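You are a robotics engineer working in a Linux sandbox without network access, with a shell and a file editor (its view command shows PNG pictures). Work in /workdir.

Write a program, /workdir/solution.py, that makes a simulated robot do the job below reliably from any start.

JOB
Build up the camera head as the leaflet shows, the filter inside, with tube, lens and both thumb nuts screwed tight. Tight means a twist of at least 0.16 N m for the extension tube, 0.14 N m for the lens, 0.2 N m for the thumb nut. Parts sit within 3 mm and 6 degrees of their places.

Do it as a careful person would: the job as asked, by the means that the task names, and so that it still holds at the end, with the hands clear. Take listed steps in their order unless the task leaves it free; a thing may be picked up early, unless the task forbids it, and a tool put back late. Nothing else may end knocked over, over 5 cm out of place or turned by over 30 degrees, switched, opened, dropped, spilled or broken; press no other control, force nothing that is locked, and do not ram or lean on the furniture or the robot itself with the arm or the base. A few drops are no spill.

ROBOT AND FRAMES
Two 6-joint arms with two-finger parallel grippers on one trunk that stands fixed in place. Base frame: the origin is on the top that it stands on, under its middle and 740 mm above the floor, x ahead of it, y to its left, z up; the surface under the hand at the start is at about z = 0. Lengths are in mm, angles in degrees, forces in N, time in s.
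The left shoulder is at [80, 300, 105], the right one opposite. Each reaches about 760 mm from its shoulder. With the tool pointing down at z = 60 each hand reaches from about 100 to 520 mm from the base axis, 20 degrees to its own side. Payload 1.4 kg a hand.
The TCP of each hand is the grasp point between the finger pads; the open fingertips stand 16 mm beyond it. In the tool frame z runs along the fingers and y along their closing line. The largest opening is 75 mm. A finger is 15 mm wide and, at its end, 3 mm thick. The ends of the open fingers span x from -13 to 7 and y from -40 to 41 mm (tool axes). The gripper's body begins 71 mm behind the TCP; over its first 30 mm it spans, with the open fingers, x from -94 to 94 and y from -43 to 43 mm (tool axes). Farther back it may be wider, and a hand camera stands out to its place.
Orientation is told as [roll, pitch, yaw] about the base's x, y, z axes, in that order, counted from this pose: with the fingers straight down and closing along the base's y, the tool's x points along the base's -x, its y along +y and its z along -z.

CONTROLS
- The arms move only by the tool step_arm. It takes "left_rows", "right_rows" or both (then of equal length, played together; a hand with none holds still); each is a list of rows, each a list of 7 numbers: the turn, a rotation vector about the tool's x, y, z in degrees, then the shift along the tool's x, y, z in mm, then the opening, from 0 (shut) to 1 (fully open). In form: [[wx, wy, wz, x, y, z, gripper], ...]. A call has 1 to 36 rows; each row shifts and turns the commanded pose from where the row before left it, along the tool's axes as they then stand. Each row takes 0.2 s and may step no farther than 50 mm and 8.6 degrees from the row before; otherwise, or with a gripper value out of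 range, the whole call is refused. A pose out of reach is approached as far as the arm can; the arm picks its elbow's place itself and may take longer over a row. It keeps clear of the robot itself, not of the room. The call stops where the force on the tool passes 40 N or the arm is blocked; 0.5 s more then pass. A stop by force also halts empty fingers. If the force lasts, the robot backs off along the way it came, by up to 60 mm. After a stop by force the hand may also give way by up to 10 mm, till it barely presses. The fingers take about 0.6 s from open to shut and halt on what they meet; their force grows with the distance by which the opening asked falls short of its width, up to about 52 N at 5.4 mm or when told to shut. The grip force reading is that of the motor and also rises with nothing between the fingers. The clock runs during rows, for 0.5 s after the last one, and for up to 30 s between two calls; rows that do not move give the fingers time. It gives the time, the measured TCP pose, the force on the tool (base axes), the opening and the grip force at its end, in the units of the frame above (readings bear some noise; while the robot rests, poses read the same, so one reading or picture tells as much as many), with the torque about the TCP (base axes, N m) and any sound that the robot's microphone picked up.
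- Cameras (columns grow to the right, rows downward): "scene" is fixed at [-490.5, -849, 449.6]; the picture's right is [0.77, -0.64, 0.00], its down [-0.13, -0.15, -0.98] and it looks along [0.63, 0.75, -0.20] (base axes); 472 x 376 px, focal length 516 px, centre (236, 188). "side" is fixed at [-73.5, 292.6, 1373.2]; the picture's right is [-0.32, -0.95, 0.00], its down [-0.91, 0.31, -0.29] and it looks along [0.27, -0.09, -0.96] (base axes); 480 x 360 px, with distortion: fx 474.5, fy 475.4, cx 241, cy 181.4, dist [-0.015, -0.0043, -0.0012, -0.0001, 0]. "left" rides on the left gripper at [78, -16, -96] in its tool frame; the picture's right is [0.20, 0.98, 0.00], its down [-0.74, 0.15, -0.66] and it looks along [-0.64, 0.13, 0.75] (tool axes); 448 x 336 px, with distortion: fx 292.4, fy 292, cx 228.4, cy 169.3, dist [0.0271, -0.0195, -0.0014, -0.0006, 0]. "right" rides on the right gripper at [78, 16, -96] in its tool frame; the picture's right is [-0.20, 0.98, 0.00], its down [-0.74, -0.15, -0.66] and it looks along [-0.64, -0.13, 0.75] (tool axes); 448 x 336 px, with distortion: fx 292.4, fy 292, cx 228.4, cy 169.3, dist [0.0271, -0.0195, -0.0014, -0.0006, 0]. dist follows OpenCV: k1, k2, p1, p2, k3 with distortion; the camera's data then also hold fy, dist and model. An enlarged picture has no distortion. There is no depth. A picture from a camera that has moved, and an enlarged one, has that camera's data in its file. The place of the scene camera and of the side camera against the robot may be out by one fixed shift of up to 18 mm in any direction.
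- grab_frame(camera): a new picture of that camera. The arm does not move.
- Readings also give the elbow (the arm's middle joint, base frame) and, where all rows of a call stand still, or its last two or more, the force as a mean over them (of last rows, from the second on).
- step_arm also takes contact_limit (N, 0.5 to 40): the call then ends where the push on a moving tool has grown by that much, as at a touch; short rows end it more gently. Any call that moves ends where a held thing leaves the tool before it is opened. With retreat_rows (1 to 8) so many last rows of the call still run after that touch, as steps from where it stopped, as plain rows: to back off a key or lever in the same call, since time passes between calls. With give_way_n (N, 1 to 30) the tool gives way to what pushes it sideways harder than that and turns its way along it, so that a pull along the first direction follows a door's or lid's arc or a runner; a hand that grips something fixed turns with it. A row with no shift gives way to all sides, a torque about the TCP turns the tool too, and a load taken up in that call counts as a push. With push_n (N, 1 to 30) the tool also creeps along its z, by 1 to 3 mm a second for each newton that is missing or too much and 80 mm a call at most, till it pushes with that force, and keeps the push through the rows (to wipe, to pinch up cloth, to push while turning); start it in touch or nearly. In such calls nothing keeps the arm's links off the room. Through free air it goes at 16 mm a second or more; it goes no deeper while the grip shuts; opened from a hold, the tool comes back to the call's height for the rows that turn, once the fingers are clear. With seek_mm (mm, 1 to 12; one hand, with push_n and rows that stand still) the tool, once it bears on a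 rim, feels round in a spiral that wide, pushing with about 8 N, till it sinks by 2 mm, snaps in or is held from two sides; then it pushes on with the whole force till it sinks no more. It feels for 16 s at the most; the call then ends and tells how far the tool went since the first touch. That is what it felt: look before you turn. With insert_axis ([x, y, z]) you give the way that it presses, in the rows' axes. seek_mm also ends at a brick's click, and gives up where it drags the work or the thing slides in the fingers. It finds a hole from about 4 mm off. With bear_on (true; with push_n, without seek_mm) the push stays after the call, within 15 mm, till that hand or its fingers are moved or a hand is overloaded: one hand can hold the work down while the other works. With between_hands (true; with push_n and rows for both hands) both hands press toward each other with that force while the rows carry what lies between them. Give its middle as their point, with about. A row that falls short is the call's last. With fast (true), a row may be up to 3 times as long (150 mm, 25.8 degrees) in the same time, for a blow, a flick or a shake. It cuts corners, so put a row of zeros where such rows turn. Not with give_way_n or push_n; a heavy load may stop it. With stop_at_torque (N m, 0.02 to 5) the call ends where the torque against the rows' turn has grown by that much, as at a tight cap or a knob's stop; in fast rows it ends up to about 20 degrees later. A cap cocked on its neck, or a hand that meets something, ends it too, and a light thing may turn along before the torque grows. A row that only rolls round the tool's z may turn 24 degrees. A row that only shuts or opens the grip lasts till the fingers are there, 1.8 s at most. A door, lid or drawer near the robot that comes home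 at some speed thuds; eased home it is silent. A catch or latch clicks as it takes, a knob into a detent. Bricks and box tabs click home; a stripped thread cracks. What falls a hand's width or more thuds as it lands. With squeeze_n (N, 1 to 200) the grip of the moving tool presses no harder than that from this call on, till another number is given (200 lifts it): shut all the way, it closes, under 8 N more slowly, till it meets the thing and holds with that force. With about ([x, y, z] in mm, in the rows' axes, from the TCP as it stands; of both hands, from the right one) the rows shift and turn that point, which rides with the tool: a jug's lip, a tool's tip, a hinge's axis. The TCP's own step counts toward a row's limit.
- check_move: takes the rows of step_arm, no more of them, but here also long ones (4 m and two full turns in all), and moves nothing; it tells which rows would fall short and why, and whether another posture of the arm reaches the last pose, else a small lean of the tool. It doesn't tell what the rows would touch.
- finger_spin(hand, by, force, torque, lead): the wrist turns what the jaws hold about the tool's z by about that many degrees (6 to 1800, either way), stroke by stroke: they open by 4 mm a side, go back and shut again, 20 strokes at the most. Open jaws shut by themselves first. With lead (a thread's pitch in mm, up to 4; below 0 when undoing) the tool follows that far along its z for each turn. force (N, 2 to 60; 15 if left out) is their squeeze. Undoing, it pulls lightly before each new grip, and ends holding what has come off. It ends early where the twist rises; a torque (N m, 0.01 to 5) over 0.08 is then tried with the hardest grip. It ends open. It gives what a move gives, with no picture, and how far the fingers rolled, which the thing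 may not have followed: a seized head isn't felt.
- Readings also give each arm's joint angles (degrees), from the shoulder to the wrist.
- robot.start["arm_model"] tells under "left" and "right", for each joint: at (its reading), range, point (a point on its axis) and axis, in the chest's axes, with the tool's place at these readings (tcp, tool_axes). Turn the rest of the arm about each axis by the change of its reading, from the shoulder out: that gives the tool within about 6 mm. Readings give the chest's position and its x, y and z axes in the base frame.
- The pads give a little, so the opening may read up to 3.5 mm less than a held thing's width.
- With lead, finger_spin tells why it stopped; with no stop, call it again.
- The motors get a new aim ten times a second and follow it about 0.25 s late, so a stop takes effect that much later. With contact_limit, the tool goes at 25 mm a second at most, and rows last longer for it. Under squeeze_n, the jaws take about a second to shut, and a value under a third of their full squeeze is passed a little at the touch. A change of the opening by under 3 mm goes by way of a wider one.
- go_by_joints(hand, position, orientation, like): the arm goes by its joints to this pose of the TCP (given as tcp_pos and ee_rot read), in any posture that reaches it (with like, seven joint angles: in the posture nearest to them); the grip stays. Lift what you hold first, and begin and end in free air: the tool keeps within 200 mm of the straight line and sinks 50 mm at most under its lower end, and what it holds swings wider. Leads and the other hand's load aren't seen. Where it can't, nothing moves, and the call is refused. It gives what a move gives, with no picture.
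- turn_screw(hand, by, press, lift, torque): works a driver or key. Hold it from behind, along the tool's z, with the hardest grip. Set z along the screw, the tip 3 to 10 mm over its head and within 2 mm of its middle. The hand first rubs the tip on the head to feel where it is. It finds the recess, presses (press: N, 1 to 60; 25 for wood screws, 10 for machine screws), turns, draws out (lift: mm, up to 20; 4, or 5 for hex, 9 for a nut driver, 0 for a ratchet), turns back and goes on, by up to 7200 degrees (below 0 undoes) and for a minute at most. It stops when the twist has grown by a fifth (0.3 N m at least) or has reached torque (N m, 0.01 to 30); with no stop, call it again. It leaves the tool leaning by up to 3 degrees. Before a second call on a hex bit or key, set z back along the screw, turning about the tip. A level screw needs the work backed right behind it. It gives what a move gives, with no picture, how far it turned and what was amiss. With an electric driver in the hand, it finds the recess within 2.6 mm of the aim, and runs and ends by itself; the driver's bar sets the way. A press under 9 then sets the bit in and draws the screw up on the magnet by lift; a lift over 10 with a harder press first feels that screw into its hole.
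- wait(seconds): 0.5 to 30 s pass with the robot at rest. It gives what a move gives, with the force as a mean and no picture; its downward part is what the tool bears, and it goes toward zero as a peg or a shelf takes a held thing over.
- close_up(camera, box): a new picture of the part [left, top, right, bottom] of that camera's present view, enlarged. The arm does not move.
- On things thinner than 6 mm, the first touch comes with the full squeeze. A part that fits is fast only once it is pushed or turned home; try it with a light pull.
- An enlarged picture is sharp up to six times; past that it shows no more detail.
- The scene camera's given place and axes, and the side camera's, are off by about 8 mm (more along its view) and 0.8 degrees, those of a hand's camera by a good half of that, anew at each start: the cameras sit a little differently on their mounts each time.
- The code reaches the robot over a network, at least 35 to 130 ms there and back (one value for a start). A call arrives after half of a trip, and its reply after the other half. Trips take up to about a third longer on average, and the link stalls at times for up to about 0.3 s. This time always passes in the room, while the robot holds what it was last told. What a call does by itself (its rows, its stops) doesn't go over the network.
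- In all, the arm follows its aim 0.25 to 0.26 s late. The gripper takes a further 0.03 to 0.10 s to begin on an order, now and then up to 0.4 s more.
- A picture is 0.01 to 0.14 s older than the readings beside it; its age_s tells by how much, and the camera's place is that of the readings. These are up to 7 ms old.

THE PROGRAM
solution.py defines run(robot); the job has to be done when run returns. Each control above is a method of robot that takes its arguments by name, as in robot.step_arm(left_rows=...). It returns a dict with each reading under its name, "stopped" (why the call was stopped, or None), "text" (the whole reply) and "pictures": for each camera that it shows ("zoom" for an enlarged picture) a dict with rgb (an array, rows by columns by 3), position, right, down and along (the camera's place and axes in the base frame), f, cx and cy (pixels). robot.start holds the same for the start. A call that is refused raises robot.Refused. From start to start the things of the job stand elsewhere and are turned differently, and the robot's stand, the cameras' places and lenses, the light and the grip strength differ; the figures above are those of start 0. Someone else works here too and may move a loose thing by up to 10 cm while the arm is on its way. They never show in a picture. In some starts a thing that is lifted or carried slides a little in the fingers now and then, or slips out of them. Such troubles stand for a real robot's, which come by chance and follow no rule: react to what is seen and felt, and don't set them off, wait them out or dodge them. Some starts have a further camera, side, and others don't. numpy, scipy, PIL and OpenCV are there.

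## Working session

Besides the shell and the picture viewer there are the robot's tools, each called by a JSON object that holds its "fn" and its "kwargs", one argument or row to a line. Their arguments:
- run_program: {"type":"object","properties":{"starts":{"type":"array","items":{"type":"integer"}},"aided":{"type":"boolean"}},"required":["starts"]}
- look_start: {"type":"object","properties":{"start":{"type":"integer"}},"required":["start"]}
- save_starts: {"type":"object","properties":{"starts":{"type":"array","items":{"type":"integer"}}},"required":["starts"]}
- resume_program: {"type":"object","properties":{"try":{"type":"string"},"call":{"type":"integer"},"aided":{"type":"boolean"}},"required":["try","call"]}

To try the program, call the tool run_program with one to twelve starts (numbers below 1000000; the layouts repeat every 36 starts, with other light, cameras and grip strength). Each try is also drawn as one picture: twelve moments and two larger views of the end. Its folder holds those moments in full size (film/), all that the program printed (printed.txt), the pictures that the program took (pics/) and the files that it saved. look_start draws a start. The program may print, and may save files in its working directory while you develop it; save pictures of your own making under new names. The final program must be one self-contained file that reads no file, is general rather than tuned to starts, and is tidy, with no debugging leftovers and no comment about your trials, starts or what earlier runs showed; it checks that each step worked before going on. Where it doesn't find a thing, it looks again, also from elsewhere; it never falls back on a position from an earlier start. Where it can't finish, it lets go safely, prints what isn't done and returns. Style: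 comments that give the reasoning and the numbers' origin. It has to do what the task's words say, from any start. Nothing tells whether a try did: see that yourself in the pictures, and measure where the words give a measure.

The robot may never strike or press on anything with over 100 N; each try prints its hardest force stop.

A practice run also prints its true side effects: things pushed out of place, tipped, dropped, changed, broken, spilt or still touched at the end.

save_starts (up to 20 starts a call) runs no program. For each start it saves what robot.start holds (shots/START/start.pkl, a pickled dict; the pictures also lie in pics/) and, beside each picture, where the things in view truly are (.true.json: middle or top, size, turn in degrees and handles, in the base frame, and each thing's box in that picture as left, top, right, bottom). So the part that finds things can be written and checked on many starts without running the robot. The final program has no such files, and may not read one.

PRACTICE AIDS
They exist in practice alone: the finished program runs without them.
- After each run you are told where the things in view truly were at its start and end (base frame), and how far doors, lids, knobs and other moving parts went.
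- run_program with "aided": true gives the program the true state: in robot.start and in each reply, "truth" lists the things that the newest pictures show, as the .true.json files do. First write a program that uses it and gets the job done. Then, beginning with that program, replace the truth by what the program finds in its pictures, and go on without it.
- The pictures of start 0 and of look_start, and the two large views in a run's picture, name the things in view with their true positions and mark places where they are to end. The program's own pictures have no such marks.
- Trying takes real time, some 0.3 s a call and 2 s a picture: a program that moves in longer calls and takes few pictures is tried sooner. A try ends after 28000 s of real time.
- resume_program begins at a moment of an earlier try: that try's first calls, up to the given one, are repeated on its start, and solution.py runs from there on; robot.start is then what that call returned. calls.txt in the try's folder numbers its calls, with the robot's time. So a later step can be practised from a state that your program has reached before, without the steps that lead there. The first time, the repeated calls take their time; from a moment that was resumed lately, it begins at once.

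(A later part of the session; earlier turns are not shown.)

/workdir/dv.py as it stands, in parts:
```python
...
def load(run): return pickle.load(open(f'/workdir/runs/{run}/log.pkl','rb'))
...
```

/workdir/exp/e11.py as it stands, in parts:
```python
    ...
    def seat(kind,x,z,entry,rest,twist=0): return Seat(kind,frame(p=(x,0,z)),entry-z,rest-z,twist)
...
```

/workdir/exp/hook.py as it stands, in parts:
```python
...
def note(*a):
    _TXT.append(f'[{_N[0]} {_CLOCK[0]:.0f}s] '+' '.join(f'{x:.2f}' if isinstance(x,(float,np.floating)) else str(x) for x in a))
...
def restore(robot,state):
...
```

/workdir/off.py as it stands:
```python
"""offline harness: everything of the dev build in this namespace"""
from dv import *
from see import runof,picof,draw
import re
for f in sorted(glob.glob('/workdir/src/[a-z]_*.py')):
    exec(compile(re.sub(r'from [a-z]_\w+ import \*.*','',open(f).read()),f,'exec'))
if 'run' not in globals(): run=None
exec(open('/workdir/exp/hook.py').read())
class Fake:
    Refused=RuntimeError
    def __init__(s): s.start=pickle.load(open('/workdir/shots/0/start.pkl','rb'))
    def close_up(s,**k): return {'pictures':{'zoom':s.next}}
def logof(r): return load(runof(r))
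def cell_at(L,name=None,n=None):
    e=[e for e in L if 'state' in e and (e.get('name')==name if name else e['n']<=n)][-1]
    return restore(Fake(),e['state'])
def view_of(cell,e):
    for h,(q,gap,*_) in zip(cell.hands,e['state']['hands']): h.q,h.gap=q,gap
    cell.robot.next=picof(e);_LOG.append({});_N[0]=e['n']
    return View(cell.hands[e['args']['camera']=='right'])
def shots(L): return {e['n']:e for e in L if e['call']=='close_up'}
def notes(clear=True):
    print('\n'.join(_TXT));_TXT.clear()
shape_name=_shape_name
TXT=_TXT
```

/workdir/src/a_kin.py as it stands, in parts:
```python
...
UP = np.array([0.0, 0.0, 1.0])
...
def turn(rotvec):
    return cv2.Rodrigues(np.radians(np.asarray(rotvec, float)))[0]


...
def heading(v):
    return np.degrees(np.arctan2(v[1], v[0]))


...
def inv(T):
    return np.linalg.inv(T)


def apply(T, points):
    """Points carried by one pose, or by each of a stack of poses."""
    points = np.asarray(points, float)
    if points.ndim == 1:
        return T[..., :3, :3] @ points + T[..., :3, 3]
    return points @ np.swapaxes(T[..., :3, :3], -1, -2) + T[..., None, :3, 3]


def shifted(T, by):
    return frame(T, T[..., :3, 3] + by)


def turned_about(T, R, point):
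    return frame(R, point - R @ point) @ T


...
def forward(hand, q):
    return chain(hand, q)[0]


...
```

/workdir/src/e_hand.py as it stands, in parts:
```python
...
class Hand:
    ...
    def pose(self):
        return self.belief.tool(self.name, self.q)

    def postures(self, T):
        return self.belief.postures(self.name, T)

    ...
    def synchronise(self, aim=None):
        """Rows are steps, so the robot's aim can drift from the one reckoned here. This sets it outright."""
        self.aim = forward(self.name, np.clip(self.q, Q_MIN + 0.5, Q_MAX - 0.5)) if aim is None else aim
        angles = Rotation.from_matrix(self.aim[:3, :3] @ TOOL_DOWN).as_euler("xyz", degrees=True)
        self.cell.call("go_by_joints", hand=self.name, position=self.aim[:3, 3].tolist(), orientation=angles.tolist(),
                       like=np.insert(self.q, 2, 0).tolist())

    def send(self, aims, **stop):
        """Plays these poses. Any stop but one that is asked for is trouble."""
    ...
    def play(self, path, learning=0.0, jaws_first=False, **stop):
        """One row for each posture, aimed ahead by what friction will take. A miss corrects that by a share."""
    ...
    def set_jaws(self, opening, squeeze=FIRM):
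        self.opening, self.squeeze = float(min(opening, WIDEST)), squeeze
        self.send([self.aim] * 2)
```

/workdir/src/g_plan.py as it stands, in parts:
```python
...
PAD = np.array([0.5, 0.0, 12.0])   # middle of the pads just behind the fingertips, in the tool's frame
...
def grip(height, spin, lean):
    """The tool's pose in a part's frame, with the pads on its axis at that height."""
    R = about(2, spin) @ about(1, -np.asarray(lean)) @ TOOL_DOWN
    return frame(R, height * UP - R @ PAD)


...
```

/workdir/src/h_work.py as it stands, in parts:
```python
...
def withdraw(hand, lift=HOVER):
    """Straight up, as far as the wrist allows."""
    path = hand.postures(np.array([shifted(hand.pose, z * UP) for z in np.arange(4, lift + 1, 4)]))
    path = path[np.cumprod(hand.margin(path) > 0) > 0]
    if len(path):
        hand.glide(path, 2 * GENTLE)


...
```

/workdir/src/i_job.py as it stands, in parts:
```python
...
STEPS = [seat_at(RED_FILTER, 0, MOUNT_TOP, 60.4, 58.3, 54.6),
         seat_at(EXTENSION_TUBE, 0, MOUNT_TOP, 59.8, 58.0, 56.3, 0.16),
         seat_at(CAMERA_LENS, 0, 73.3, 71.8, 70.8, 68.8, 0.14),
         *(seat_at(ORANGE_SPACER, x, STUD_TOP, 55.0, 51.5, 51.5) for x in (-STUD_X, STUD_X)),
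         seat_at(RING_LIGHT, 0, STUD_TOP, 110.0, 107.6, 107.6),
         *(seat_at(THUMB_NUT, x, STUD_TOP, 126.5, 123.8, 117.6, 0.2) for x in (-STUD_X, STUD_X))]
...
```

```bash
cd /workdir && for s in 1 4 5 16 3 8; do echo "== $s"; grep -E "STRIP|SOUND" runs/019_start$s/notes.txt | sed -E 's/^\[([0-9]+) [0-9]+s\] */\1 /; s/ +/ /g' | cut -c1-110; done
```

```text
== 1
262 STRIP choice 0
265 STRIP 0 turned -0.00 T [-0.02, -0.07, 0.03] gap 43.50 55.00
266 STRIP 0.50 turned -0.00 T [-0.05, -0.07, 0.05] gap 43.50 54.40
267 STRIP 1 turned 0.00 T [-0.02, 0.09, 0.15] gap 43.50 54.70
268 STRIP 1.50 turned 0.23 T [-0.02, 0.21, 0.19] gap 43.50 55.20
269 STRIP 2 turned 0.43 T [-0.05, 0.14, 0.17] gap 43.50 54.90
270 STRIP 2.50 turned 0.59 T [-0.03, 0.05, 0.22] gap 43.50 54.50
271 STRIP 3 turned 0.99 T [0.03, -0.9, 0.14] gap 43.50 54.90
272 STRIP 3.50 turned 0.99 T [0.03, -0.81, 0.17] gap 43.50 55.10
273 STRIP 4 turned 2.00 T [0.0, 0.06, 0.26] gap 43.50 54.40
274 STRIP 5 turned 2.67 T [-0.02, -0.3, 0.26] gap 43.50 54.00
275 STRIP 6 turned 3.85 T [0.05, -0.28, 0.26] gap 43.50 55.10
276 STRIP 7 turned 4.38 T [0.0, -0.35, 0.27] gap 43.50 54.70
277 STRIP 8 turned 5.44 T [-0.01, -0.47, 0.27] gap 43.50 54.90
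278 STRIP 9 turned 6.25 T [0.0, -0.21, 0.31] gap 43.50 54.60
279 STRIP 10 turned 7.14 T [0.01, -0.64, 0.31] gap 43.50 54.80
280 STRIP 12 turned 9.53 T [-0.08, -0.49, 0.29] gap 43.50 54.20
281 STRIP 14 turned 11.11 T [-0.07, -0.81, 0.32] gap 43.50 54.50
282 STRIP 16 turned 13.44 T [-0.01, -0.09, 0.37] gap 43.50 54.80
283 STRIP 18 turned 14.98 T [-0.08, -0.52, 0.34] gap 43.50 54.50
284 STRIP 21 turned 18.09 T [0.09, 0.38, 0.55] gap 43.50 54.80
285 STRIP 24 turned 18.49 T [0.07, 0.37, 1.03] gap 43.50 54.50
== 4
222 STRIP choice 0
225 STRIP 0 turned -0.00 T [0.07, -0.33, -0.12] gap 43.25 59.20
226 STRIP 0.50 turned 0.00 T [0.06, -0.27, -0.11] gap 43.25 59.10
227 STRIP 1 turned 0.05 T [0.08, -0.21, -0.01] gap 43.25 58.90
228 STRIP 1.50 turned 0.37 T [-0.09, 0.02, 0.07] gap 43.25 57.80
229 STRIP 2 turned 0.47 T [-0.04, -0.06, 0.09] gap 43.25 58.10
230 STRIP 2.50 turned 0.89 T [-0.02, -0.04, 0.16] gap 43.25 58.40
231 STRIP 3 turned 0.93 T [-0.01, -0.12, 0.17] gap 43.25 57.90
232 STRIP 3.50 turned 1.45 T [0.16, -0.29, 0.15] gap 43.25 57.80
233 STRIP 4 turned 1.49 T [0.07, -0.28, 0.11] gap 43.25 58.00
234 STRIP 5 turned 2.71 T [0.07, -0.3, 0.14] gap 43.25 57.90
235 STRIP 6 turned 3.86 T [-0.06, -0.14, 0.17] gap 43.25 57.10
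236 STRIP 7 turned 4.84 T [-0.17, 0.01, 0.23] gap 43.25 57.80
237 STRIP 8 turned 5.92 T [-0.13, 0.0, 0.22] gap 43.25 57.80
238 STRIP 9 turned 6.86 T [0.0, -0.03, 0.25] gap 43.25 58.10
239 STRIP 10 turned 8.03 T [-0.17, 0.29, 0.29] gap 43.25 57.40
240 STRIP 12 turned 10.20 T [-0.12, 0.31, 0.31] gap 43.25 57.60
241 STRIP 14 turned 12.07 T [-0.08, 0.23, 0.32] gap 43.25 57.50
242 STRIP 16 turned 13.94 T [-0.08, 0.02, 0.31] gap 43.00 57.30
243 STRIP 18 turned 15.80 T [0.02, -0.04, 0.31] gap 43.00 57.60
244 STRIP 21 turned 18.37 T [-0.01, -0.14, 0.29] gap 43.00 57.80
245 STRIP 24 turned 20.95 T [-0.08, 0.25, 0.51] gap 43.00 57.50
== 5
249 STRIP choice 1
447 STRIP choice 1
450 STRIP 0 turned -0.00 T [0.05, -0.01, -0.05] gap 31.25 55.80
451 STRIP 0.50 turned -0.00 T [0.04, -0.02, 0.03] gap 31.25 56.20
452 STRIP 1 turned 0.02 T [0.05, -0.02, 0.1] gap 31.25 55.50
453 STRIP 1.50 turned 0.10 T [0.06, -0.05, 0.18] gap 31.25 56.10
454 STRIP 2 turned 0.18 T [0.06, -0.08, 0.26] gap 31.25 56.10
455 STRIP 2.50 turned 0.18 T [0.0, -0.18, 0.33] gap 31.25 55.80
456 STRIP 3 turned 0.18 T [-0.01, -0.15, 0.33] gap 31.25 56.10
457 STRIP 3.50 turned 0.24 T [0.18, 0.0, 0.41] gap 31.25 55.90
458 STRIP 4 turned 0.25 T [0.17, -0.18, 0.58] gap 31.25 55.40
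459 STRIP 5 turned 0.40 T [0.23, -0.08, 0.64] gap 31.25 55.80
460 STRIP 6 turned 0.45 T [0.27, -0.11, 0.77] gap 31.25 55.90
461 STRIP 7 turned 0.81 T [0.11, -0.04, 0.91] gap 31.50 56.10
462 STRIP 8 turned 1.18 T [0.13, 0.01, 0.93] gap 31.50 56.30
463 STRIP 9 turned 2.18 T [0.19, 0.03, 0.91] gap 31.50 56.10
464 STRIP 10 turned 3.57 T [0.21, 0.03, 0.89] gap 31.50 56.20
465 STRIP 12 turned 5.41 T [0.2, 0.01, 0.93] gap 31.50 56.00
466 STRIP 14 turned 8.75 T [0.1, 0.08, 0.65] gap 31.75 56.20
467 STRIP 16 turned 11.54 T [0.18, 0.04, 0.56] gap 31.75 55.70
468 STRIP 18 turned 13.48 T [0.04, -0.15, 0.55] gap 31.75 55.90
469 STRIP 21 turned 16.92 T [0.02, -0.11, 0.51] gap 31.50 56.00
470 STRIP 24 turned 20.45 T [0.09, -0.05, 0.43] gap 31.50 55.60
== 16
210 STRIP choice 1
301 STRIP choice 1
304 STRIP 0 turned -0.00 T [0.15, 0.04, -0.01] gap 31.00 51.90
305 STRIP 0.50 turned -0.00 T [0.17, 0.05, -0.02] gap 31.00 52.70
306 STRIP 1 turned 0.06 T [0.12, 0.06, 0.06] gap 31.00 52.30
307 STRIP 1.50 turned 0.19 T [0.17, 0.08, 0.16] gap 31.00 51.70
308 STRIP 2 turned 0.19 T [0.16, 0.08, 0.13] gap 31.00 52.00
309 STRIP 2.50 turned 0.26 T [0.2, 0.05, 0.26] gap 31.00 52.00
310 STRIP 3 turned 0.41 T [0.15, 0.04, 0.21] gap 31.00 51.90
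311 STRIP 3.50 turned 0.96 T [0.35, 0.01, 0.24] gap 31.00 51.50
312 STRIP 4 turned 1.36 T [0.31, -0.08, 0.26] gap 31.00 51.90
313 STRIP 5 turned 2.31 T [0.3, -0.03, 0.22] gap 31.00 52.00
314 STRIP 6 turned 3.21 T [0.28, -0.06, 0.27] gap 31.00 52.10
315 STRIP 7 turned 4.11 T [0.23, 0.0, 0.3] gap 31.00 52.20
316 STRIP 8 turned 5.21 T [0.18, -0.07, 0.29] gap 31.00 52.10
317 STRIP 9 turned 6.04 T [0.25, -0.07, 0.28] gap 31.00 52.10
318 STRIP 10 turned 7.12 T [0.32, -0.12, 0.29] gap 31.00 51.90
319 STRIP 12 turned 8.92 T [0.26, -0.04, 0.32] gap 31.00 52.00
320 STRIP 14 turned 11.02 T [0.36, -0.19, 0.26] gap 31.00 51.70
321 STRIP 16 turned 13.02 T [0.28, -0.18, 0.31] gap 31.00 52.00
322 STRIP 18 turned 14.82 T [0.2, -0.23, 0.32] gap 31.00 52.50
323 STRIP 21 turned 18.01 T [0.14, -0.41, 0.29] gap 31.00 52.30
324 STRIP 24 turned 21.01 T [0.23, -0.07, 0.3] gap 31.00 52.50
== 3
244 STRIP choice 2
331 STRIP choice 2
554 STRIP choice 2
557 STRIP 0 turned -0.01 T [0.08, -0.14, -0.05] gap 24.00 53.90
558 STRIP 0.50 turned -0.01 T [-0.03, -0.12, -0.01] gap 24.00 53.60
559 STRIP 1 turned 0.05 T [0.02, 0.05, 0.05] gap 24.00 53.90
560 STRIP 1.50 turned 0.15 T [-0.03, -0.04, 0.09] gap 24.00 53.90
561 STRIP 2 turned 0.27 T [-0.25, -0.21, 0.14] gap 24.00 53.80
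562 STRIP 2.50 turned 0.58 T [-0.04, 0.02, 0.22] gap 24.00 54.10
563 STRIP 3 turned 0.69 T [-0.17, -0.02, 0.2] gap 24.00 53.60
564 STRIP 3.50 turned 1.33 T [-0.07, -0.01, 0.22] gap 24.00 54.00
565 STRIP 4 turned 1.96 T [-0.16, -0.11, 0.23] gap 24.00 54.10
566 STRIP 5 turned 2.65 T [-0.18, -0.04, 0.19] gap 24.00 54.00
567 STRIP 6 turned 3.70 T [-0.14, -0.12, 0.23] gap 24.00 54.00
568 STRIP 7 turned 4.80 T [-0.18, -0.19, 0.2] gap 24.00 53.50
569 STRIP 8 turned 5.79 T [-0.13, -0.03, 0.29] gap 24.00 53.90
570 STRIP 9 turned 6.69 T [-0.28, 0.03, 0.21] gap 24.00 54.10
571 STRIP 10 turned 7.28 T [-0.17, -0.04, 0.31] gap 24.00 54.10
572 STRIP 12 turned 9.32 T [-0.03, -0.15, 0.43] gap 24.00 53.90
573 STRIP 14 turned 11.48 T [-0.12, -0.03, 0.32] gap 24.00 53.60
574 STRIP 16 turned 13.15 T [-0.17, -0.06, 0.36] gap 24.00 53.80
575 STRIP 18 turned 15.04 T [-0.19, 0.05, 0.39] gap 24.00 54.30
576 STRIP 21 turned 17.77 T [-0.21, 0.08, 0.39] gap 24.00 53.70
577 STRIP 24 turned 20.67 T [-0.06, -0.03, 0.46] gap 24.00 53.90
== 8
212 STRIP choice 2
278 STRIP choice 2
496 STRIP choice 2
499 STRIP 0 turned -0.03 T [-0.21, -0.05, -0.05] gap 24.25 57.30
500 STRIP 0.50 turned 0.00 T [-0.35, -0.08, -0.05] gap 24.50 56.60
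501 STRIP 1 turned 0.08 T [-0.22, -0.02, 0.02] gap 24.50 57.10
502 STRIP 1.50 turned 0.20 T [0.02, -0.19, 0.1] gap 24.25 57.60
503 STRIP 2 turned 0.32 T [0.17, -0.1, 0.2] gap 24.25 56.80
504 STRIP 2.50 turned 0.63 T [0.01, -0.27, 0.22] gap 24.25 56.80
505 STRIP 3 turned 0.75 T [0.02, -0.21, 0.27] gap 24.25 56.90
506 STRIP 3.50 turned 1.15 T [-0.07, -0.08, 0.31] gap 24.25 57.10
507 STRIP 4 turned 1.47 T [-0.29, -0.01, 0.31] gap 24.25 56.60
508 STRIP 5 turned 2.25 T [-0.08, -0.18, 0.36] gap 24.25 57.10
509 STRIP 6 turned 3.06 T [-0.23, -0.13, 0.32] gap 24.25 57.70
510 STRIP 7 turned 3.90 T [-0.11, -0.14, 0.38] gap 24.25 57.10
511 STRIP 8 turned 4.82 T [0.04, -0.03, 0.41] gap 24.00 57.30
512 STRIP 9 turned 5.47 T [-0.07, -0.06, 0.41] gap 24.00 56.60
513 STRIP 10 turned 6.38 T [-0.04, -0.05, 0.47] gap 24.00 57.20
514 STRIP 12 turned 7.89 T [-0.02, -0.05, 0.53] gap 24.00 57.20
515 STRIP 14 turned 9.67 T [-0.06, 0.17, 0.6] gap 24.25 57.00
516 STRIP 16 turned 11.59 T [0.04, 0.19, 0.6] gap 24.25 56.80
517 STRIP 18 turned 13.34 T [-0.29, 0.2, 0.63] gap 24.25 56.70
518 STRIP 21 turned 16.19 T [-0.02, 0.15, 0.63] gap 24.25 56.60
519 STRIP 24 turned 18.71 T [0.02, 0.02, 0.67] gap 24.25 56.40
```

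```bash
cd /workdir && cat src/e_hand.py src/g_plan.py
```

```text
from d_belief import *  #DEV


# ----------------------------------------------------------------------------
# Moving an arm.
# ----------------------------------------------------------------------------
# Friction leaves each joint this many degrees short of its aim; the shoulder's grows with its load.
DEAD_BAND = np.array([0.3, 0.1, 0.55, 0.5, 0.45, 0.46])
DEAD_BAND_PER_MM = np.array([0.0, 0.0019, 0.0, 0.0, 0.0, 0.0])
LASH = np.array([0.1, 0.0, 0.0, 0.0, 0.0, 0.06])   # the joints that bear no weight trail their motors
# Every move of a joint ends a little at random, so small ones are left to as few as can do them:
# the shoulder for the height, and the two that tip the wrist, whose levers are short.
FINE = np.eye(6)[[1, 3, 4]]
PERCH = np.array([0.0, -35.0, 86.0, 84.0, 85.0, 95.0])   # drawn in and high up, the camera looking down
BRISK, CARRYING, GENTLE = 170.0, 110.0, 25.0             # mm/s
ROW_TIME = 0.2
FIRM = 25.0    # N of squeeze to carry a part
BERTH = 55.0   # the robot refuses to bring one arm much nearer than this to the other


class Trouble(Exception):
    """A step did not go as planned."""


class Thing:
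    def __init__(self, shape, pose, kind=None):
        self.shape, self.pose, self.kind = shape, pose, kind
        self.on_base = None   # its pose in the camera base's frame, once it is built in

    @property
    def middle(self):
        return apply(self.pose, self.shape.middle)

    def distance(self, points):
        return self.shape.distance(apply(inv(self.pose), points))


class Cell:
    """The robot and what is known of the things round it."""

    def __init__(self, robot):
        self.robot, self.belief = robot, Belief()
        self.things = [Thing(POLE, frame())] + [Thing(ARM_FOOT, frame(p=p * (1, 1, 0))) for p in FOOT.values()]
        # Till the bench is mapped, the hands stay above anything that may stand on it.
        self.unmapped = [Thing(Shape(blocks=[(120, -900, 0, 900, 900, 110), (400, -900, 0, 900, 900, 250)]), frame())]
        self.base = None
        self.last = robot.start  #DEV
        self.hands = [Hand(self, name) for name in MIRROR]
        self.hands[0].other, self.hands[1].other = self.hands[::-1]

    def call(self, control, **arguments):
        try:
            reply = getattr(self.robot, control)(**arguments)
        except self.robot.Refused as refusal:
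            raise Trouble(f"{control} was refused: {refusal}") from refusal
        for hand in self.hands:
            hand.read(reply)
        self.last = reply if "clock" in reply and control != "close_up" else self.last  #DEV
        self.refresh()
        return reply

    def refresh(self):
        """Brings the poses of the base, of what is built on it and of what is held up to date."""
        if self.base:
            self.base.pose = self.belief.pose("base")
        for thing in self.things:
            if thing.on_base is not None:
                thing.pose = self.base.pose @ thing.on_base
        for hand in self.hands:
            if hand.load:
                hand.load.pose = hand.pose @ self.belief.pose("held")


class Hand:
    def __init__(self, cell, name):
        self.cell, self.belief, self.name = cell, cell.belief, name
        self.q, self.other = PERCH, None
        self.load = self.origin = None   # what it holds; the tool's pose and the floor's height where that was taken
        self.read(cell.robot.start)
        self.aim, self.opening, self.squeeze = forward(name, self.q), WIDEST, FIRM
        self.trim = np.zeros((2, 6))   # what this arm's joints add to the dead band, backward and forward

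    def read(self, reply):
        if self.name + "_tcp_pos" not in reply:
            return
        R = Rotation.from_euler("xyz", reply[self.name + "_ee_rot"], degrees=True).as_matrix() @ TOOL_DOWN
        q = postures(self.name, frame(R, reply[self.name + "_tcp_pos"]))
        q = np.clip(self.q, q - LASH, q + LASH)
        self.belief.moved(self.name, np.maximum(abs(q - self.q) - 0.04, 0))
        self.q, self.gap = q, min(round(4 * reply[self.name + "_finger_gap"]) / 4, WIDEST)

    @property
    def pose(self):
        return self.belief.tool(self.name, self.q)

    def postures(self, T):
        return self.belief.postures(self.name, T)

    def margin(self, q):
        """Degrees left to the nearest joint stop, as read or truly; below zero where a pose is out of reach."""
        true = q + self.belief[self.name, "zero"]
        return np.nan_to_num(np.minimum(np.minimum(q, true) - Q_MIN, Q_MAX - np.maximum(q, true)), nan=-90.0).min(axis=-1)

    def bodies(self):
        """Upper arm, forearm and gripper, as things in the other hand's way or view."""
        places = chain(self.name, self.q)[1]
        links = [Thing(ARM_LINK, frame(turn_onto(UP, b - a), a)) for a, b in zip(places[:2], places[1:3])]
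        return links + [Thing(gripper_shape(self.gap), self.pose)]

    def clearance(self, q, gap=None, ignore=(), bench=True):
        """For each posture, the least distance of arm and load from anything else."""
        q = np.asarray(q)
        tools, places = self.belief.tool(self.name, q), chain(self.name, q)[1]
        balls = gripper_balls(self.name, round(self.gap if gap is None else gap))
        s = np.linspace(0, 1, 6)[:, None]
        points = [apply(tools, balls[:, :3]), places[:, 1:2] * (1 - s) + places[:, 2:3] * s]
        radii = [balls[:, 3], np.full(len(s), 50)]
        if self.load and self.load not in ignore:
            points.append(apply(tools @ self.belief.pose("held"), self.load.shape.skin))
            radii.append(np.zeros(len(self.load.shape.skin)))
        points, radii = np.concatenate(points, axis=1), np.concatenate(radii)
        least = np.minimum((points[..., 2] - radii).min(axis=1), 60) if bench else np.full(len(q), 60.0)
        for thing, berth in [(t, 0) for t in self.cell.things + self.cell.unmapped] + [(t, BERTH) for t in self.other.bodies()]:
            if thing is self.load or thing in ignore:
                continue
            corners = apply(thing.pose, thing.shape.corners)
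            outside = np.maximum(corners.min(0) - points, points - corners.max(0)).max(axis=-1) - radii - berth
            rows, columns = np.nonzero(outside < least[:, None])
            if len(rows):
                np.minimum.at(least, rows, thing.distance(points[rows, columns]) - radii[columns] - berth)
        return least

    def synchronise(self, aim=None):
        """Rows are steps, so the robot's aim can drift from the one reckoned here. This sets it outright."""
        self.aim = forward(self.name, np.clip(self.q, Q_MIN + 0.5, Q_MAX - 0.5)) if aim is None else aim
        angles = Rotation.from_matrix(self.aim[:3, :3] @ TOOL_DOWN).as_euler("xyz", degrees=True)
        self.cell.call("go_by_joints", hand=self.name, position=self.aim[:3, 3].tolist(), orientation=angles.tolist(),
                       like=np.insert(self.q, 2, 0).tolist())

    def send(self, aims, **stop):
        """Plays these poses. Any stop but one that is asked for is trouble."""
        steps = []
        for before, aim in zip([self.aim, *aims], aims):
            step = difference(aim, before)
            count = int(max(np.linalg.norm(step[:3]) / 8.5, np.linalg.norm(step[3:]) / 49)) + 1   # a row's limits
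            steps += [blend(before, aim, (k + 1) / count) for k in range(count)]
        aims = steps
        for first in range(0, len(aims), 36):
            rows = []
            for aim in aims[first:first + 36]:
                step = inv(self.aim) @ aim
                rows.append([*turn_of(step).round(1), *step[:3, 3].round(1), self.opening / WIDEST])
                self.aim = self.aim @ frame(turn(rows[-1][:3]), rows[-1][3:6])
            reply = self.cell.call("step_arm", **{self.name + "_rows": rows}, squeeze_n=self.squeeze, **stop)
            if stop and "torque" in (reply["stopped"] or ""):
                self.aim = forward(self.name, self.q)
                break
            if reply["stopped"]:
                self.synchronise()
                raise Trouble(f"the {self.name} arm stopped: {reply['stopped']}")
            if "out of reach" in reply["text"]:
                self.synchronise()
                raise Trouble(f"the {self.name} arm fell short of a pose")
        return reply

    def play(self, path, learning=0.0, jaws_first=False, **stop):
        """One row for each posture, aimed ahead by what friction will take. A miss corrects that by a share."""
        lean, aims, joints = 0, [self.aim] * jaws_first, np.arange(6)
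        for before, q in zip([self.q, *path], path):
            lean = np.clip(lean + (q - before) / 0.05, -1, 1)
            band = DEAD_BAND + DEAD_BAND_PER_MM * outreach(q) + self.trim[1 * (lean > 0), joints]
            aims.append(forward(self.name, np.clip(q + lean * band, Q_MIN, Q_MAX)))
        reply = self.send(aims + aims[-1:], **stop)
        self.trim[1 * (lean > 0), joints] += learning * np.clip(lean * (path[-1] - self.q), -0.5, 0.5)
        self.trim = self.trim.clip(-0.3, 0.45)
        return reply

    def spread(self, waypoints):
        """Postures at short steps through the waypoints, and the way gone at each; a degree counts as 5 mm."""
        path = np.vstack([waypoints[0]] + [np.linspace(a, b, int(abs(b - a).max() / 1.5) + 2)[1:]
                                           for a, b in zip(waypoints, waypoints[1:])])
        tools = forward(self.name, path)
        steps = inv(tools[:-1]) @ tools[1:]
        lengths = np.maximum(np.linalg.norm(steps[:, :3, 3], axis=1),
                             5 * np.degrees(Rotation.from_matrix(steps[:, :3, :3]).magnitude()))
        return path, np.r_[0, np.cumsum(np.maximum(lengths, 3 * abs(np.diff(path, axis=0)).max(axis=1)) + 1e-6)]

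    def glide(self, waypoints, speed):
        """Through these postures, easing in and out."""
        if self.margin(np.array(waypoints)).min() < -5:
            raise Trouble(f"a pose is out of the {self.name} arm's reach")
        path, gone = self.spread([self.q, *waypoints])
        rows = np.arange(int(gone[-1] / (speed * ROW_TIME)) + 3)
        times = np.cumsum(np.minimum(np.minimum(rows, rows[::-1]) + 1, 3))
        return self.play(np.array([np.interp(times / times[-1] * gone[-1], gone, joint) for joint in path.T]).T, 0.15)

    def line(self, T, speed):
        here = self.pose
        return self.glide(self.postures(np.array([blend(here, T, s) for s in np.linspace(0.1, 1, 10)])), speed)

    def travel(self, goal):
        """To a posture by the joints, with the arm raised or drawn in as far as it takes to clear everything."""
        def lifted(q):
            raised = [q - (0, by, 0, 0, 0, 0) for by in (0, 6, 13, 22, 35, 50) if q[1] - by > -45 or not by]
            return [[p] for p in raised] + [[p, np.r_[q[0], PERCH[1:3], q[3:]]] for p in raised[::3]]

        wanted = min(20, *self.clearance([self.q, goal])) - 1
        routes = [out + back[::-1] + [goal] for out in lifted(self.q) for back in lifted(goal)]
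        best, best_room = None, min(wanted, 2)
        for route in sorted(routes, key=lambda route: abs(np.diff([self.q, *route], axis=0))[:, :3].sum()):
            room = self.clearance(self.spread([self.q, *route])[0]).min()
            if room > best_room:
                best, best_room = route, room
            if room > wanted:
                break
        if best is None:
            raise Trouble(f"the {self.name} arm has no free way")
        self.glide(best, CARRYING if self.load else BRISK)

    def park(self):
        if abs(self.q - PERCH).max() > 3:
            self.travel(PERCH)
            self.synchronise(self.aim)

    def levers(self, point):
        """How far a point of the tool goes for a degree of each of the fine joints."""
        return (apply(self.belief.tool(self.name, self.q + 0.1 * FINE), point) - apply(self.pose, point)) / 0.1

    def inch(self, point, shift, least=0.25, learning=0.5):
        """Shifts a point of the tool by a few mm."""
        levers = self.levers(point)
        angles = np.linalg.solve(levers @ levers.T + 0.2 * np.eye(3), levers @ shift)
        step = (angles * (abs(angles) * np.linalg.norm(levers, axis=1) > least)) @ FINE
        self.play(self.q + np.linspace(0, step, int(np.linalg.norm(shift) / 2) + 2)[1:], learning)

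    def feel_round(self, point, radius, depth):
        """Bears down on a point of the tool while the wrist leads it out in a spiral and back."""
        levers, s = self.levers(point), np.linspace(0, 1, 32)[1:]
        spiral = radius * np.minimum(s / 0.7, (1 - s) / 0.15).clip(0, 1)[:, None] * about(2, 1080 * s)[:, :2, 0]
        self.play(self.q + np.c_[-depth * np.minimum(0.5 + s, 1) / levers[0, 2], spiral @ np.linalg.pinv(levers[1:, :2])] @ FINE)

    def settle(self, T, point, sideways, upright=1.0, tries=8):
        """Corrects till that point of the tool is within so many mm of where it would be with the tool at T."""
        for _ in range(tries):
            miss = apply(T, point) - apply(self.pose, point)
            askew = np.linalg.norm(difference(T, self.pose)[:3])
            note('      settle', miss, askew)  #DEV
            if np.hypot(*miss[:2]) < sideways and abs(miss[2]) < upright and askew < 1.2:
                return True
            if np.hypot(*miss[:2]) < 2.0 and askew < 0.8:
                self.inch(point, miss * (1, 1, abs(miss[2]) > 0.6 * upright), 0.6 * sideways)
            else:
                self.glide([self.postures(T)], 2 * GENTLE)
        return False

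    def set_jaws(self, opening, squeeze=FIRM):
        self.opening, self.squeeze = float(min(opening, WIDEST)), squeeze
        self.send([self.aim] * 2)
from f_see import *  #DEV


# ----------------------------------------------------------------------------
# Choosing grips. A part is taken across its diameter. The tool may lean about
# the closing line, as the wrist can't hold it upright when it is high or far out.
# With a lean of 50 degrees or more, a part that lies can be set down standing.
# ----------------------------------------------------------------------------
PAD = np.array([0.5, 0.0, 12.0])   # middle of the pads just behind the fingertips, in the tool's frame
SPINS = np.arange(0, 360, 10)
LEANS = np.arange(-5, 41, 5)
HOVER = 45.0
LOOSE = 7.0   # by so much the jaws open to let go


@dataclass(eq=False)
class Seat:
    """Where a part goes. Heights are counted from there."""
    kind: Kind
    pose: np.ndarray     # in the camera base's frame
    entry: float = 0.0   # here the part first meets its rim or stud
    inside: float = 9.0  # below this it has surely gone in
    rest: float = 0.0    # this far it can be lowered in the fingers
    twist: float = 0.0   # N m that make it tight, if it is screwed


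@dataclass
class Plan:
    hand: Hand
    seat: Seat
    grip: np.ndarray   # the tool in the part's frame
    opening: float
    end: np.ndarray    # the tool's pose with the part seated
    worth: float


def grip(height, spin, lean):
    """The tool's pose in a part's frame, with the pads on its axis at that height."""
    R = about(2, spin) @ about(1, -np.asarray(lean)) @ TOOL_DOWN
    return frame(R, height * UP - R @ PAD)


def ease(hand, tools, lifts, gap, part):
    """How well the hand can stand round a part at these heights over each tool pose; below 0 if it can't.

    Clearance counts up to 12 mm, distance from the joint stops up to 15 degrees.
    """
    flat = tools.reshape(-1, 4, 4)
    q = np.array([hand.postures(shifted(flat, lift * UP)) for lift in lifts])
    margin = np.minimum(hand.margin(q), np.nan_to_num(q[..., 2]) - 22).min(axis=0)   # at 14 degrees the elbow is straight
    room, usable = np.full(len(flat), 12.0), margin > 2
    balls = gripper_balls(hand.name, round(gap))
    # Over the bench, the gripper needs more room the farther from its tips, for an error in its lean.
    usable &= (apply(flat, balls[:, :3])[..., 2] - balls[:, 3] - 0.04 * (FINGER_END - balls[:, 2])).min(axis=1) + min(lifts) > 0.5
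    for at_lift in q:
        if usable.any():
            room[usable] = np.minimum(room[usable], hand.clearance(at_lift[usable], gap, [part], bench=False))
            usable &= room > 1
    return np.where(usable, np.sqrt(room.clip(0, 12) / 12) + 0.5 * np.sqrt(margin.clip(0, 15) / 15), -9).reshape(tools.shape[:-2])


def plan_strokes(hand, part, seat):
    """The longest free stroke round a part on its thread: its worth, the lean, and the spins from start to end."""
    spins, kind, best = np.arange(0, 360, 4), part.kind, (0, None, None)
    tools = hand.cell.base.pose @ seat.pose @ grip(kind.grip_height, spins, LEANS[:, None])
    free = ease(hand, tools, (0, seat.rest + 1), kind.width + LOOSE, part) > 1.0
    way_in = ease(hand, tools, seat.rest + np.linspace(15, HOVER, 3), kind.width + LOOSE, part) > 0.7
    for lean, row, entries in zip(LEANS, free, way_in):
        for first in np.nonzero(row & ~np.roll(row, 1))[0]:
            count = np.argmin(np.roll(row, -first)) - 1
            middle, span = spins[first] + 2 * count, min(4 * count, 160)
            worth = span * (1 - 0.012 * abs(lean)) * np.roll(entries, -first)[count // 2]
            if worth > best[0]:
                best = worth, lean, middle + np.linspace(span / 2, -span / 2, 2 * int(span / 16) + 3)
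    return best


def plan_move(hand, part, seats):
    """For each seat, the best way for that hand to bring the part there."""
    kind = part.kind
    leans = LEANS if part.pose[2, 2] > 0.8 else np.arange(-180, 180, 5)
    grips = grip(kind.grip_height, SPINS, leans[:, None])
    openings = np.minimum(kind.width + np.array([16, LOOSE]), WIDEST)   # narrower where there's little room
    taking = np.array([ease(hand, part.pose @ grips, (0, 12, 26, HOVER), opening, part) - cost
                       for opening, cost in zip(openings, (0, 0.15))])
    plans = []
    for seat in seats:
        ends = hand.cell.base.pose @ seat.pose @ grips
        lifts = np.linspace(seat.rest + 3, seat.entry + 20, int(seat.entry / 25) + 2)
        putting = ease(hand, ends, lifts, kind.width + LOOSE, part) - 0.4 * np.arccos(np.minimum(-ends[..., 2, 2], 1).clip(-1))
        worth = taking.max(axis=0)[:, :, None] + putting[:, None, :]
        if kind is RING_LIGHT:   # it fits two ways round only, and is held best square to its arms
            worth -= 9 * ((SPINS[:, None] - SPINS) % 180 != 0) + 9 * (abs(wrap(SPINS, 180)) > 45) + 0.004 * abs(wrap(SPINS, 180))
        lean, take, put = np.unravel_index(worth.argmax(), worth.shape)
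        plans.append(Plan(hand, seat, grips[lean, take], openings[taking[:, lean, take].argmax()], ends[lean, put], worth.max()))
    return plans


def spare_places(cell, part, hands):
    """Places on the bench with room round them, and within easy reach of these hands."""
    points = np.stack([np.insert(MAP, 2, z, axis=-1) for z in (5, PLATE_TOP)])
    room = np.min([thing.distance(points).min(axis=0) for thing in cell.things if thing is not part], axis=0) - part.shape.reach
    strain = sum(((np.linalg.norm(MAP - FOOT[hand.name][:2], axis=-1) - 350) / 130) ** 2 for hand in hands)
    in_front = (MAP[..., 0] > 130) & (abs(MAP[..., 1]) < 400)
    score = np.where(in_front & (room > 20), np.minimum(room, 90) / 25 - strain, -9)
    return [np.r_[MAP[row, column], 0] for value, row, column in peaks(score, 3, 50) if value > -9]


def plan_next(cell, part, seat):
    """The next move toward the seat: right there if a hand can, else to a better place or pose on the bench."""
    def best(plans):
        return max(plans, key=lambda plan: plan.worth)

    plans = [plan_move(hand, part, [seat])[0] for hand in cell.hands]
    for hands in ([cell.hands] + [[hand] for hand in cell.hands]):
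        if best(plans).worth > (2.0 if len(hands) > 1 else 0.5):
            break
        yaws = (0, 60, 120) if part.kind is RING_LIGHT else (0,)
        poses = [frame(about(2, yaw), place) for place in spare_places(cell, part, hands) for yaw in yaws]
        stops = [Seat(part.kind, inv(cell.base.pose) @ pose) for pose in poses]
        for pose, *firsts in zip(poses, *(plan_move(hand, part, stops) for hand in hands)):
            first = best(firsts)
            if first.worth - 0.6 > max(best(plans).worth, 0):
                second = best(plan_move(hand, Thing(part.shape, pose, part.kind), [seat])[0] for hand in cell.hands)
                first.worth = min(first.worth, second.worth) - 0.6   # a second grip has to be worth its risk
                plans.append(first)
    note('plans', [(p.hand.name, round(p.worth, 2)) for p in plans])  #DEV
    if best(plans).worth < 0:
        raise Trouble(f"no hand can move the {part.kind.name}")
    return best(plans)
```

```bash
cd /workdir && for s in 1 4 16; do echo "== $s"; grep -E "STROKE|HEIGHT|STOPPED|CHECKPOINT (snug|tight)" runs/019_start$s/notes.txt | sed -E 's/^\[([0-9]+) [0-9]+s\] */\1 /; s/ +/ /g; s/ pad.*//; s/STOPPED.*/STOP/' | cut -c1-90 | paste -sd'|' | sed 's/STROKE/S/g; s/turned /t/g; s/HEIGHT/H/g; s/gap [0-9. ]*//g'; done; cat runs/019_start16/printed.txt; ls runs/019_start16
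```

```text
== 1
202 SS right 25 396.00 324.00|209 S 14.55 0.08 t71.59 tz 0.12 |211 S 14.55 0.08 t71.67 tz 0.07 |213 H [1.11 0.12 2.03]|215 S 14.55 0.08 t71.79 tz 0.07 |217 S 14.55 0.08 t71.95 tz 0.13 |219 H [ 0.71 -0.12 1.96]|221 S 14.55 0.08 t71.51 tz 0.10 |223 S 14.55 0.08 t71.58 tz 0.03 |225 H [ 0.36 -0.4 1.67]|227 S 14.55 0.08 t71.48 tz 0.12 |229 S 14.55 0.08 t71.69 tz 0.07 |231 H [ 0.56 -0.07 1.5 ]|233 S 14.55 0.08 t71.23 tz 0.02 |235 S 14.55 0.08 t71.52 tz 0.07 |237 H [ 0.32 -0.26 1.16]|239 S 14.55 0.08 t72.00 tz 0.05 |241 S 14.55 0.08 t71.60 tz 0.07 |243 H [ 0.5 -0.02 0.92]|245 S 14.55 0.08 t71.72 tz 0.10 |247 S 14.55 0.08 t71.58 tz 0.08 |249 H [ 0.48 -0.15 0.47]|251 STOP|251 S 14.55 0.08 t62.83 tz -0.08 |253 H [ 0.33 0.28 -0.08]|254 CHECKPOINT snug extension tube|256 STOP|256 S 50 0.24 t1.72 tz 0.09 |260 STOP|260 S 50 0.24 t0.83 tz -0.04 
== 4
162 SS right 25 396.00 324.00|169 S 14.55 0.08 t71.76 tz 0.10 |171 S 14.55 0.08 t71.66 tz 0.08 |173 H [ 0.11 -0.42 1.88]|175 S 14.55 0.08 t71.61 tz 0.10 |177 S 14.55 0.08 t71.66 tz 0.09 |179 H [ 0.37 -0.08 1.66]|181 S 14.55 0.08 t71.93 tz 0.07 |183 S 14.55 0.08 t71.97 tz 0.10 |185 H [ 0.57 -0.1 1.56]|187 S 14.55 0.08 t71.41 tz 0.12 |189 S 14.55 0.08 t71.57 tz 0.08 |191 H [ 0.59 -0.38 0.99]|193 S 14.55 0.08 t71.66 tz 0.08 |195 S 14.55 0.08 t71.82 tz 0.09 |197 H [ 0.41 -0.29 0.64]|199 S 14.55 0.08 t72.07 tz 0.07 |201 S 14.55 0.08 t71.52 tz 0.09 |203 H [ 0.43 -0.45 0.64]|205 S 14.55 0.08 t71.67 tz 0.12 |207 S 14.55 0.08 t71.82 tz 0.13 |209 H [ 0.36 -0.23 0.09]|211 STOP|211 S 14.55 0.08 t58.91 tz -0.13 |213 H [ 0.56 -0.02 -0.28]|214 CHECKPOINT snug extension tube|216 STOP|216 S 50 0.24 t1.05 tz 0.17 |220 STOP|220 S 50 0.24 t1.76 tz 0.10 
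== 16
150 SS left 25 216.00 144.00|157 S 14.55 0.08 t71.52 tz 0.08 |159 S 14.55 0.08 t71.53 tz 0.08 |161 H [0.12 0.4 1.3 ]|163 S 14.55 0.08 t72.28 tz 0.03 |165 S 14.55 0.08 t71.73 tz 0.07 |167 H [0.24 0.53 1.01]|169 S 14.55 0.08 t71.72 tz 0.07 |171 S 14.55 0.08 t72.32 tz 0.08 |173 H [0.32 0.47 0.88]|175 S 14.55 0.08 t71.78 tz 0.10 |177 S 14.55 0.08 t71.97 tz 0.07 |179 H [0.24 0.35 0.36]|181 S 14.55 0.08 t71.34 tz 0.05 |183 S 14.55 0.08 t72.17 tz 0.05 |185 H [0.36 0.26 0.15]|187 S 14.55 0.08 t72.17 tz 0.03 |189 S 14.55 0.08 t71.40 tz 0.07 |191 H [ 0.49 0.71 -0.34]|193 S 14.55 0.08 t71.28 tz 0.07 |195 S 14.55 0.08 t71.80 tz 0.05 |197 H [ 0.56 0.83 -0.45]|199 STOP|199 S 14.55 0.08 t55.13 tz -0.01 |201 H [-0.37 0.13 -0.21]|202 CHECKPOINT snug extension tube|204 STOP|204 S 50 0.24 t3.11 tz 0.12 |208 STOP|208 S 50 0.24 t1.40 tz 0.09 |210 CHECKPOINT tight extension tube|265 SS left 5 312.00 152.00|272 S 17.23 0.08 t159.43 tz 0.13 |274 S 17.23 0.08 t159.43 tz 0.14 |276 H [ 0.46 -0.02 1.86]|278 S 17.23 0.08 t159.50 tz 0.12 |280 S 17.23 0.08 t159.42 tz 0.09 |282 H [0.4 0.06 0.92]|284 S 17.23 0.08 t159.72 tz 0.09 |286 S 17.23 0.08 t159.72 tz 0.08 |288 H [ 0.43 -0.22 0.18]|290 STOP|290 S 17.23 0.08 t114.77 tz -0.06 |292 H [0.43 0.22 0.17]|293 CHECKPOINT snug lens|295 STOP|295 S 50 0.21 t0.82 tz -0.01 |299 STOP|299 S 50 0.21 t0.32 tz 0.03 
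Traceback (most recent call last):
  File "solution.py", line 1758, in run
    try: _run(_Rec(robot))
         ~~~~^^^^^^^^^^^^^
  File "solution.py", line 1677, in run
    job.build_in(left[0])
    ~~~~~~~~~~~~^^^^^^^^^
  File "solution.py", line 1656, in build_in
    screw(self.cell, part, seat)
    ~~~~~^^^^^^^^^^^^^^^^^^^^^^^
  File "solution.py", line 1546, in screw
    strip_test(hand, part, lambda s: tools(spins[half] + s, height))  #DEV
    ~~~~~~~~~~^^^^^^^^^^^^^^^^^^^^^^^^^^^^^^^^^^^^^^^^^^^^^^^^^^^^^^
  File "solution.py", line 1696, in strip_test
    raise SystemError('test over')
SystemError: test over

[327 648s] end real 774.85 cpu 43.19
calls.txt
film
film.png
log.pkl
notes.txt
pics
printed.txt
solution.py
```

```bash
cd /workdir && cat calls.py | head -30; python3 - <<'E'
import pickle
L=pickle.load(open('runs/019_start4/log.pkl','rb'))
for e in L:
    if e['n'] in (211,216) and 'reply' in e: print(e['n'],len(e['args'].get('right_rows',[])),e['reply']['text'][:900],'\n')
E
ls shots/0 shots/0/* | head -20; python3 -c "
import json,glob
f=glob.glob('/workdir/shots/0/**/*side.true.json',recursive=True)[0]
d=json.load(open(f));print(json.dumps(d)[:1500])"; cat exp/e11.py | head -40
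```

```text
from off import *
L=logof(sys.argv[1]);lo,hi=map(int,sys.argv[2].split(':'))
for e in L:
    if lo<=e['n']<=hi and e['call'] in('step_arm','go_by_joints','wait'):
        h=e['args'].get('hand') or ('left' if 'left_rows' in e['args'] else 'right');r=e['reply']
        print(e['n'],e['call'][:4],h[0],len(e['args'].get(h+'_rows',[])),r['clock'],r[h+'_tcp_pos'],'F',r.get(h+'_mean force',r[h+'_force']),'T',r[h+'_torque'],'gap',r[h+'_finger_gap'],r[h+'_grip_force'],(r['stopped'] or '')[:110])
211 12 clock: 417.3
left_tcp_pos: [250.2, 242.6, 356.2]
left_ee_rot: [-44.2, 7.5, 90.4]
left_force: [0.3, -0.4, -0.6]
left_torque: [-0.01, 0.01, 0.01]
left_finger_gap: 31.7
left_grip_force: 0.1
left_joint angles: [-0.7, -35.1, 0.0, 86.3, 84.3, 84.4, 95.0]
left_elbow: [-72.0, 298.1, 321.1]
right_tcp_pos: [321.2, -95.6, 83.1]
right_ee_rot: [-3.3, -27.7, 74.3]
right_force: [-3.1, -1.5, -2.0]
right_torque: [0.17, 0.1, -0.13]
right_finger_gap: 43.2
right_grip_force: 14.5
right_joint angles: [35.2, -0.4, 0.0, 115.9, 40.4, 75.6, -35.2]
right_elbow: [75.0, -288.8, 369.0]
right joints allow a turn about the tool's z of: [160.0, -80.0]
chest position: [-0.0, 0.0, 105.1]
chest axes: [[1.0, 0.0, 0.0], [0.0, 1.0, 0.0], [0.0, 0.0, 1.0]]
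stopped in row 11 (right hand): the torque grew by the amount asked; the commanded pose is now the measured one 

216 35 clock: 423.1
left_tcp_pos: [250.2, 242.6, 356.2]
left_ee_rot: [-44.2, 7.5, 90.4]
left_force: [-0.5, -0.1, 1.0]
left_torque: [0.0, 0.01, -0.01]
left_finger_gap: 31.7
left_grip_force: 0.1
left_joint angles: [-0.8, -35.1, 0.0, 86.3, 84.3, 84.4, 95.0]
left_elbow: [-72.0, 298.1, 321.1]
right_tcp_pos: [323.5, -93.7, 81.3]
right_ee_rot: [-4.5, -26.6, 106.5]
right_force: [0.3, 0.1, 0.0]
right_torque: [-0.17, 0.42, 0.17]
right_finger_gap: 43.6
right_grip_force: 45.0
right_joint angles: [32.9, 5.8, 0.0, 108.6, 52.9, 66.0, -69.8]
right_elbow: [99.2, -275.0, 367.8]
right joints allow a turn about the tool's z of: [200.0, -40.0]
chest position: [-0.0, 0.0, 105.1]
chest axes: [[1.0, 0.0, 0.0], [0.0, 1.0, 0.0], [0.0, 0.0, 1.0]]
stopped in row 4 (right hand): the torque grew by the amount asked; the commanded pose is now the measured one 

shots/0/start.pkl

shots/0:
pics
start.pkl

shots/0/pics:
000_left.json
000_left.png
000_left.true.json
000_right.json
000_right.png
000_right.true.json
000_scene.json
000_scene.png
000_scene.true.json
000_side.json
000_side.png
000_side.true.json
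{"time_s": 0.0, "things": [{"name": "red filter", "centre": [424.0, 453.0, 5.0], "size": [24.0, 24.0, 9.0], "yaw": 92.0, "tilt": 0, "foot_top_z": [0.0, 9.0], "box": [127, 176, 136, 184]}, {"name": "ring light", "centre": [384.0, -29.0, 8.0], "size": [134.0, 57.0, 16.0], "yaw": 4.0, "tilt": 0, "foot_top_z": [0.0, 16.0], "box": [275, 123, 300, 164]}, {"name": "spacer", "centre": [386.0, 175.0, 28.0], "size": [14.0, 15.0, 56.0], "yaw": -169.0, "tilt": 2, "foot_top_z": [0.0, 57.0], "box": [221, 155, 227, 166]}, {"name": "spacer", "centre": [289.0, 167.0, 28.0], "size": [14.0, 15.0, 56.0], "yaw": -17.0, "tilt": 0, "foot_top_z": [0.0, 56.0], "box": [234, 185, 239, 194]}, {"name": "extension tube", "centre": [182.0, 167.0, 9.0], "size": [43.0, 43.0, 17.0], "yaw": -65.0, "tilt": 0, "foot_top_z": [0.0, 17.0], "box": [241, 217, 257, 233]}, {"name": "lens", "centre": [492.0, 167.0, 19.0], "size": [32.0, 33.0, 37.0], "yaw": 1.0, "tilt": 0, "foot_top_z": [0.0, 37.0], "box": [210, 122, 221, 136]}, {"name": "thumb nut", "centre": [233.0, 32.0, 8.0], "size": [25.0, 25.0, 15.0], "yaw": 79.0, "tilt": 0, "foot_top_z": [0.0, 15.0], "box": [282, 190, 291, 199]}, {"name": "thumb nut", "centre": [300.0, 58.0, 8.0], "size": [25.0, 25.0, 15.0], "yaw": 128.0, "tilt": 0, "foot_top_z": [0.0, 15.0], "box": [266, 172, 275, 181]}, {"name": "optics board", "centre": [370.0, 320.0, 11.0], "size": [170.0, 120.0, 22.0], "yaw": -90.0, "tilt": 0, "foot_top_z": [0.0, 22.0], "box": [147, 156, 213, 211]}, {"name": 
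def seats():
    def seat(kind,x,z,entry,rest,twist=0): return Seat(kind,frame(p=(x,0,z)),entry-z,rest-z,twist)
    return [seat(RED_FILTER,0,54.8,61.7,58,0),seat(EXTENSION_TUBE,0,55.7,61.7,58.2,0.16),seat(CAMERA_LENS,0,68,72.7,70.5,0.14)]
def run(robot):
    cell=Cell(robot);survey=get_ready(cell)
    for seat in seats():
        part=next(t for t in cell.things if t.kind is seat.kind and t.on_base is None)
        for _ in range(3):
            plan=plan_next(cell,part,seat);hand=plan.hand
            note('PLAN',seat.kind.name,hand.name,plan.seat is seat,'lean',180-angle_between(plan.grip[:3,2],UP),hand.postures(part.pose@plan.grip).round(),hand.postures(plan.end).round())
            take(part,plan);put(part,plan)
            sight_part(hand,part,6);note('PUT',offset(part,plan.seat,cell),angle_between(part.pose[:3,2],UP))
            withdraw(hand)
            if plan.seat is seat: break
            hand.park()
        checkpoint('set '+seat.kind.name)
        if seat.twist: screw(cell,part,seat)
        part.on_base=inv(cell.base.pose)@part.pose
        for h in cell.hands: h.park()
        checkpoint('done '+seat.kind.name)
```

```bash
cd /workdir && sed -i '/strip_test(hand, part/d' src/h_work.py && cat > exp/e13.py <<'E'
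def run(robot):
    L=_pickle.load(open('/workdir/runs/019_start4/log.pkl','rb'))
    e=[e for e in L if e['n']==209 and 'state' in e][0];_N[0]=209
    cell=restore(robot,e['state']);hand=cell.hands[1];seat=STEPS[1];kind=seat.kind;n=hand.name
    def truth():
        r=robot.grab_frame(camera=n)
        t=[t for t in r['truth'] if 'tube' in t['name']][0]
        return t
    def tools(spins,lift=0): return shifted(cell.base.pose @ seat.pose @ grip(kind.grip_height, spins, 25), np.multiply.outer(lift, UP))
    def spin(): return (heading((inv(cell.base.pose) @ hand.pose)[:3, 1]) - 90-200)%360+200
    note('X',truth(),spin())
    spins=np.linspace(396,324,11)
    hand.play(hand.postures(tools(np.linspace(spin(),396,11)[1:])),jaws_first=True)
    hand.opening,hand.squeeze=0,14.5
    r=hand.play(hand.postures(tools(spins[1:],-0.5)),jaws_first=True,stop_at_torque=0.08)
    note('X light',truth()['yaw'],spin(),r[n+'_torque'][2])
    hand.set_jaws(kind.width+7);hand.synchronise()
    note('X open',truth()['yaw'],spin())
    hand.play(hand.postures(tools(np.linspace(spin(),366,7)[1:])));hand.set_jaws(0,200)
    note('X hard',truth()['yaw'],spin())
    base=hand.aim;P=apply(forward(n,hand.q),PAD);axis=forward(n,hand.q)[:3,:3]@hand.pose[2,:3]
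    a=0
    def step(d):
        nonlocal a
        a+=d;r=hand.send([turned_about(base,turn(-a*axis),P)]*3)
        note('X',a,round(366-spin(),1),truth()['yaw'],r[n+'_torque'][2])
        return r[n+'_torque'][2]
    for k in range(20):
        if step(2)>0.6: break
    for k in range(22): step(-2)
    for k in range(30):
        if step(2)>0.8: break
    note('X',truth())
    hand.set_jaws(kind.width+7);hand.synchronise();withdraw(hand)
E
python3 build.py exp/e13.py
```

```text
1782 lines
```

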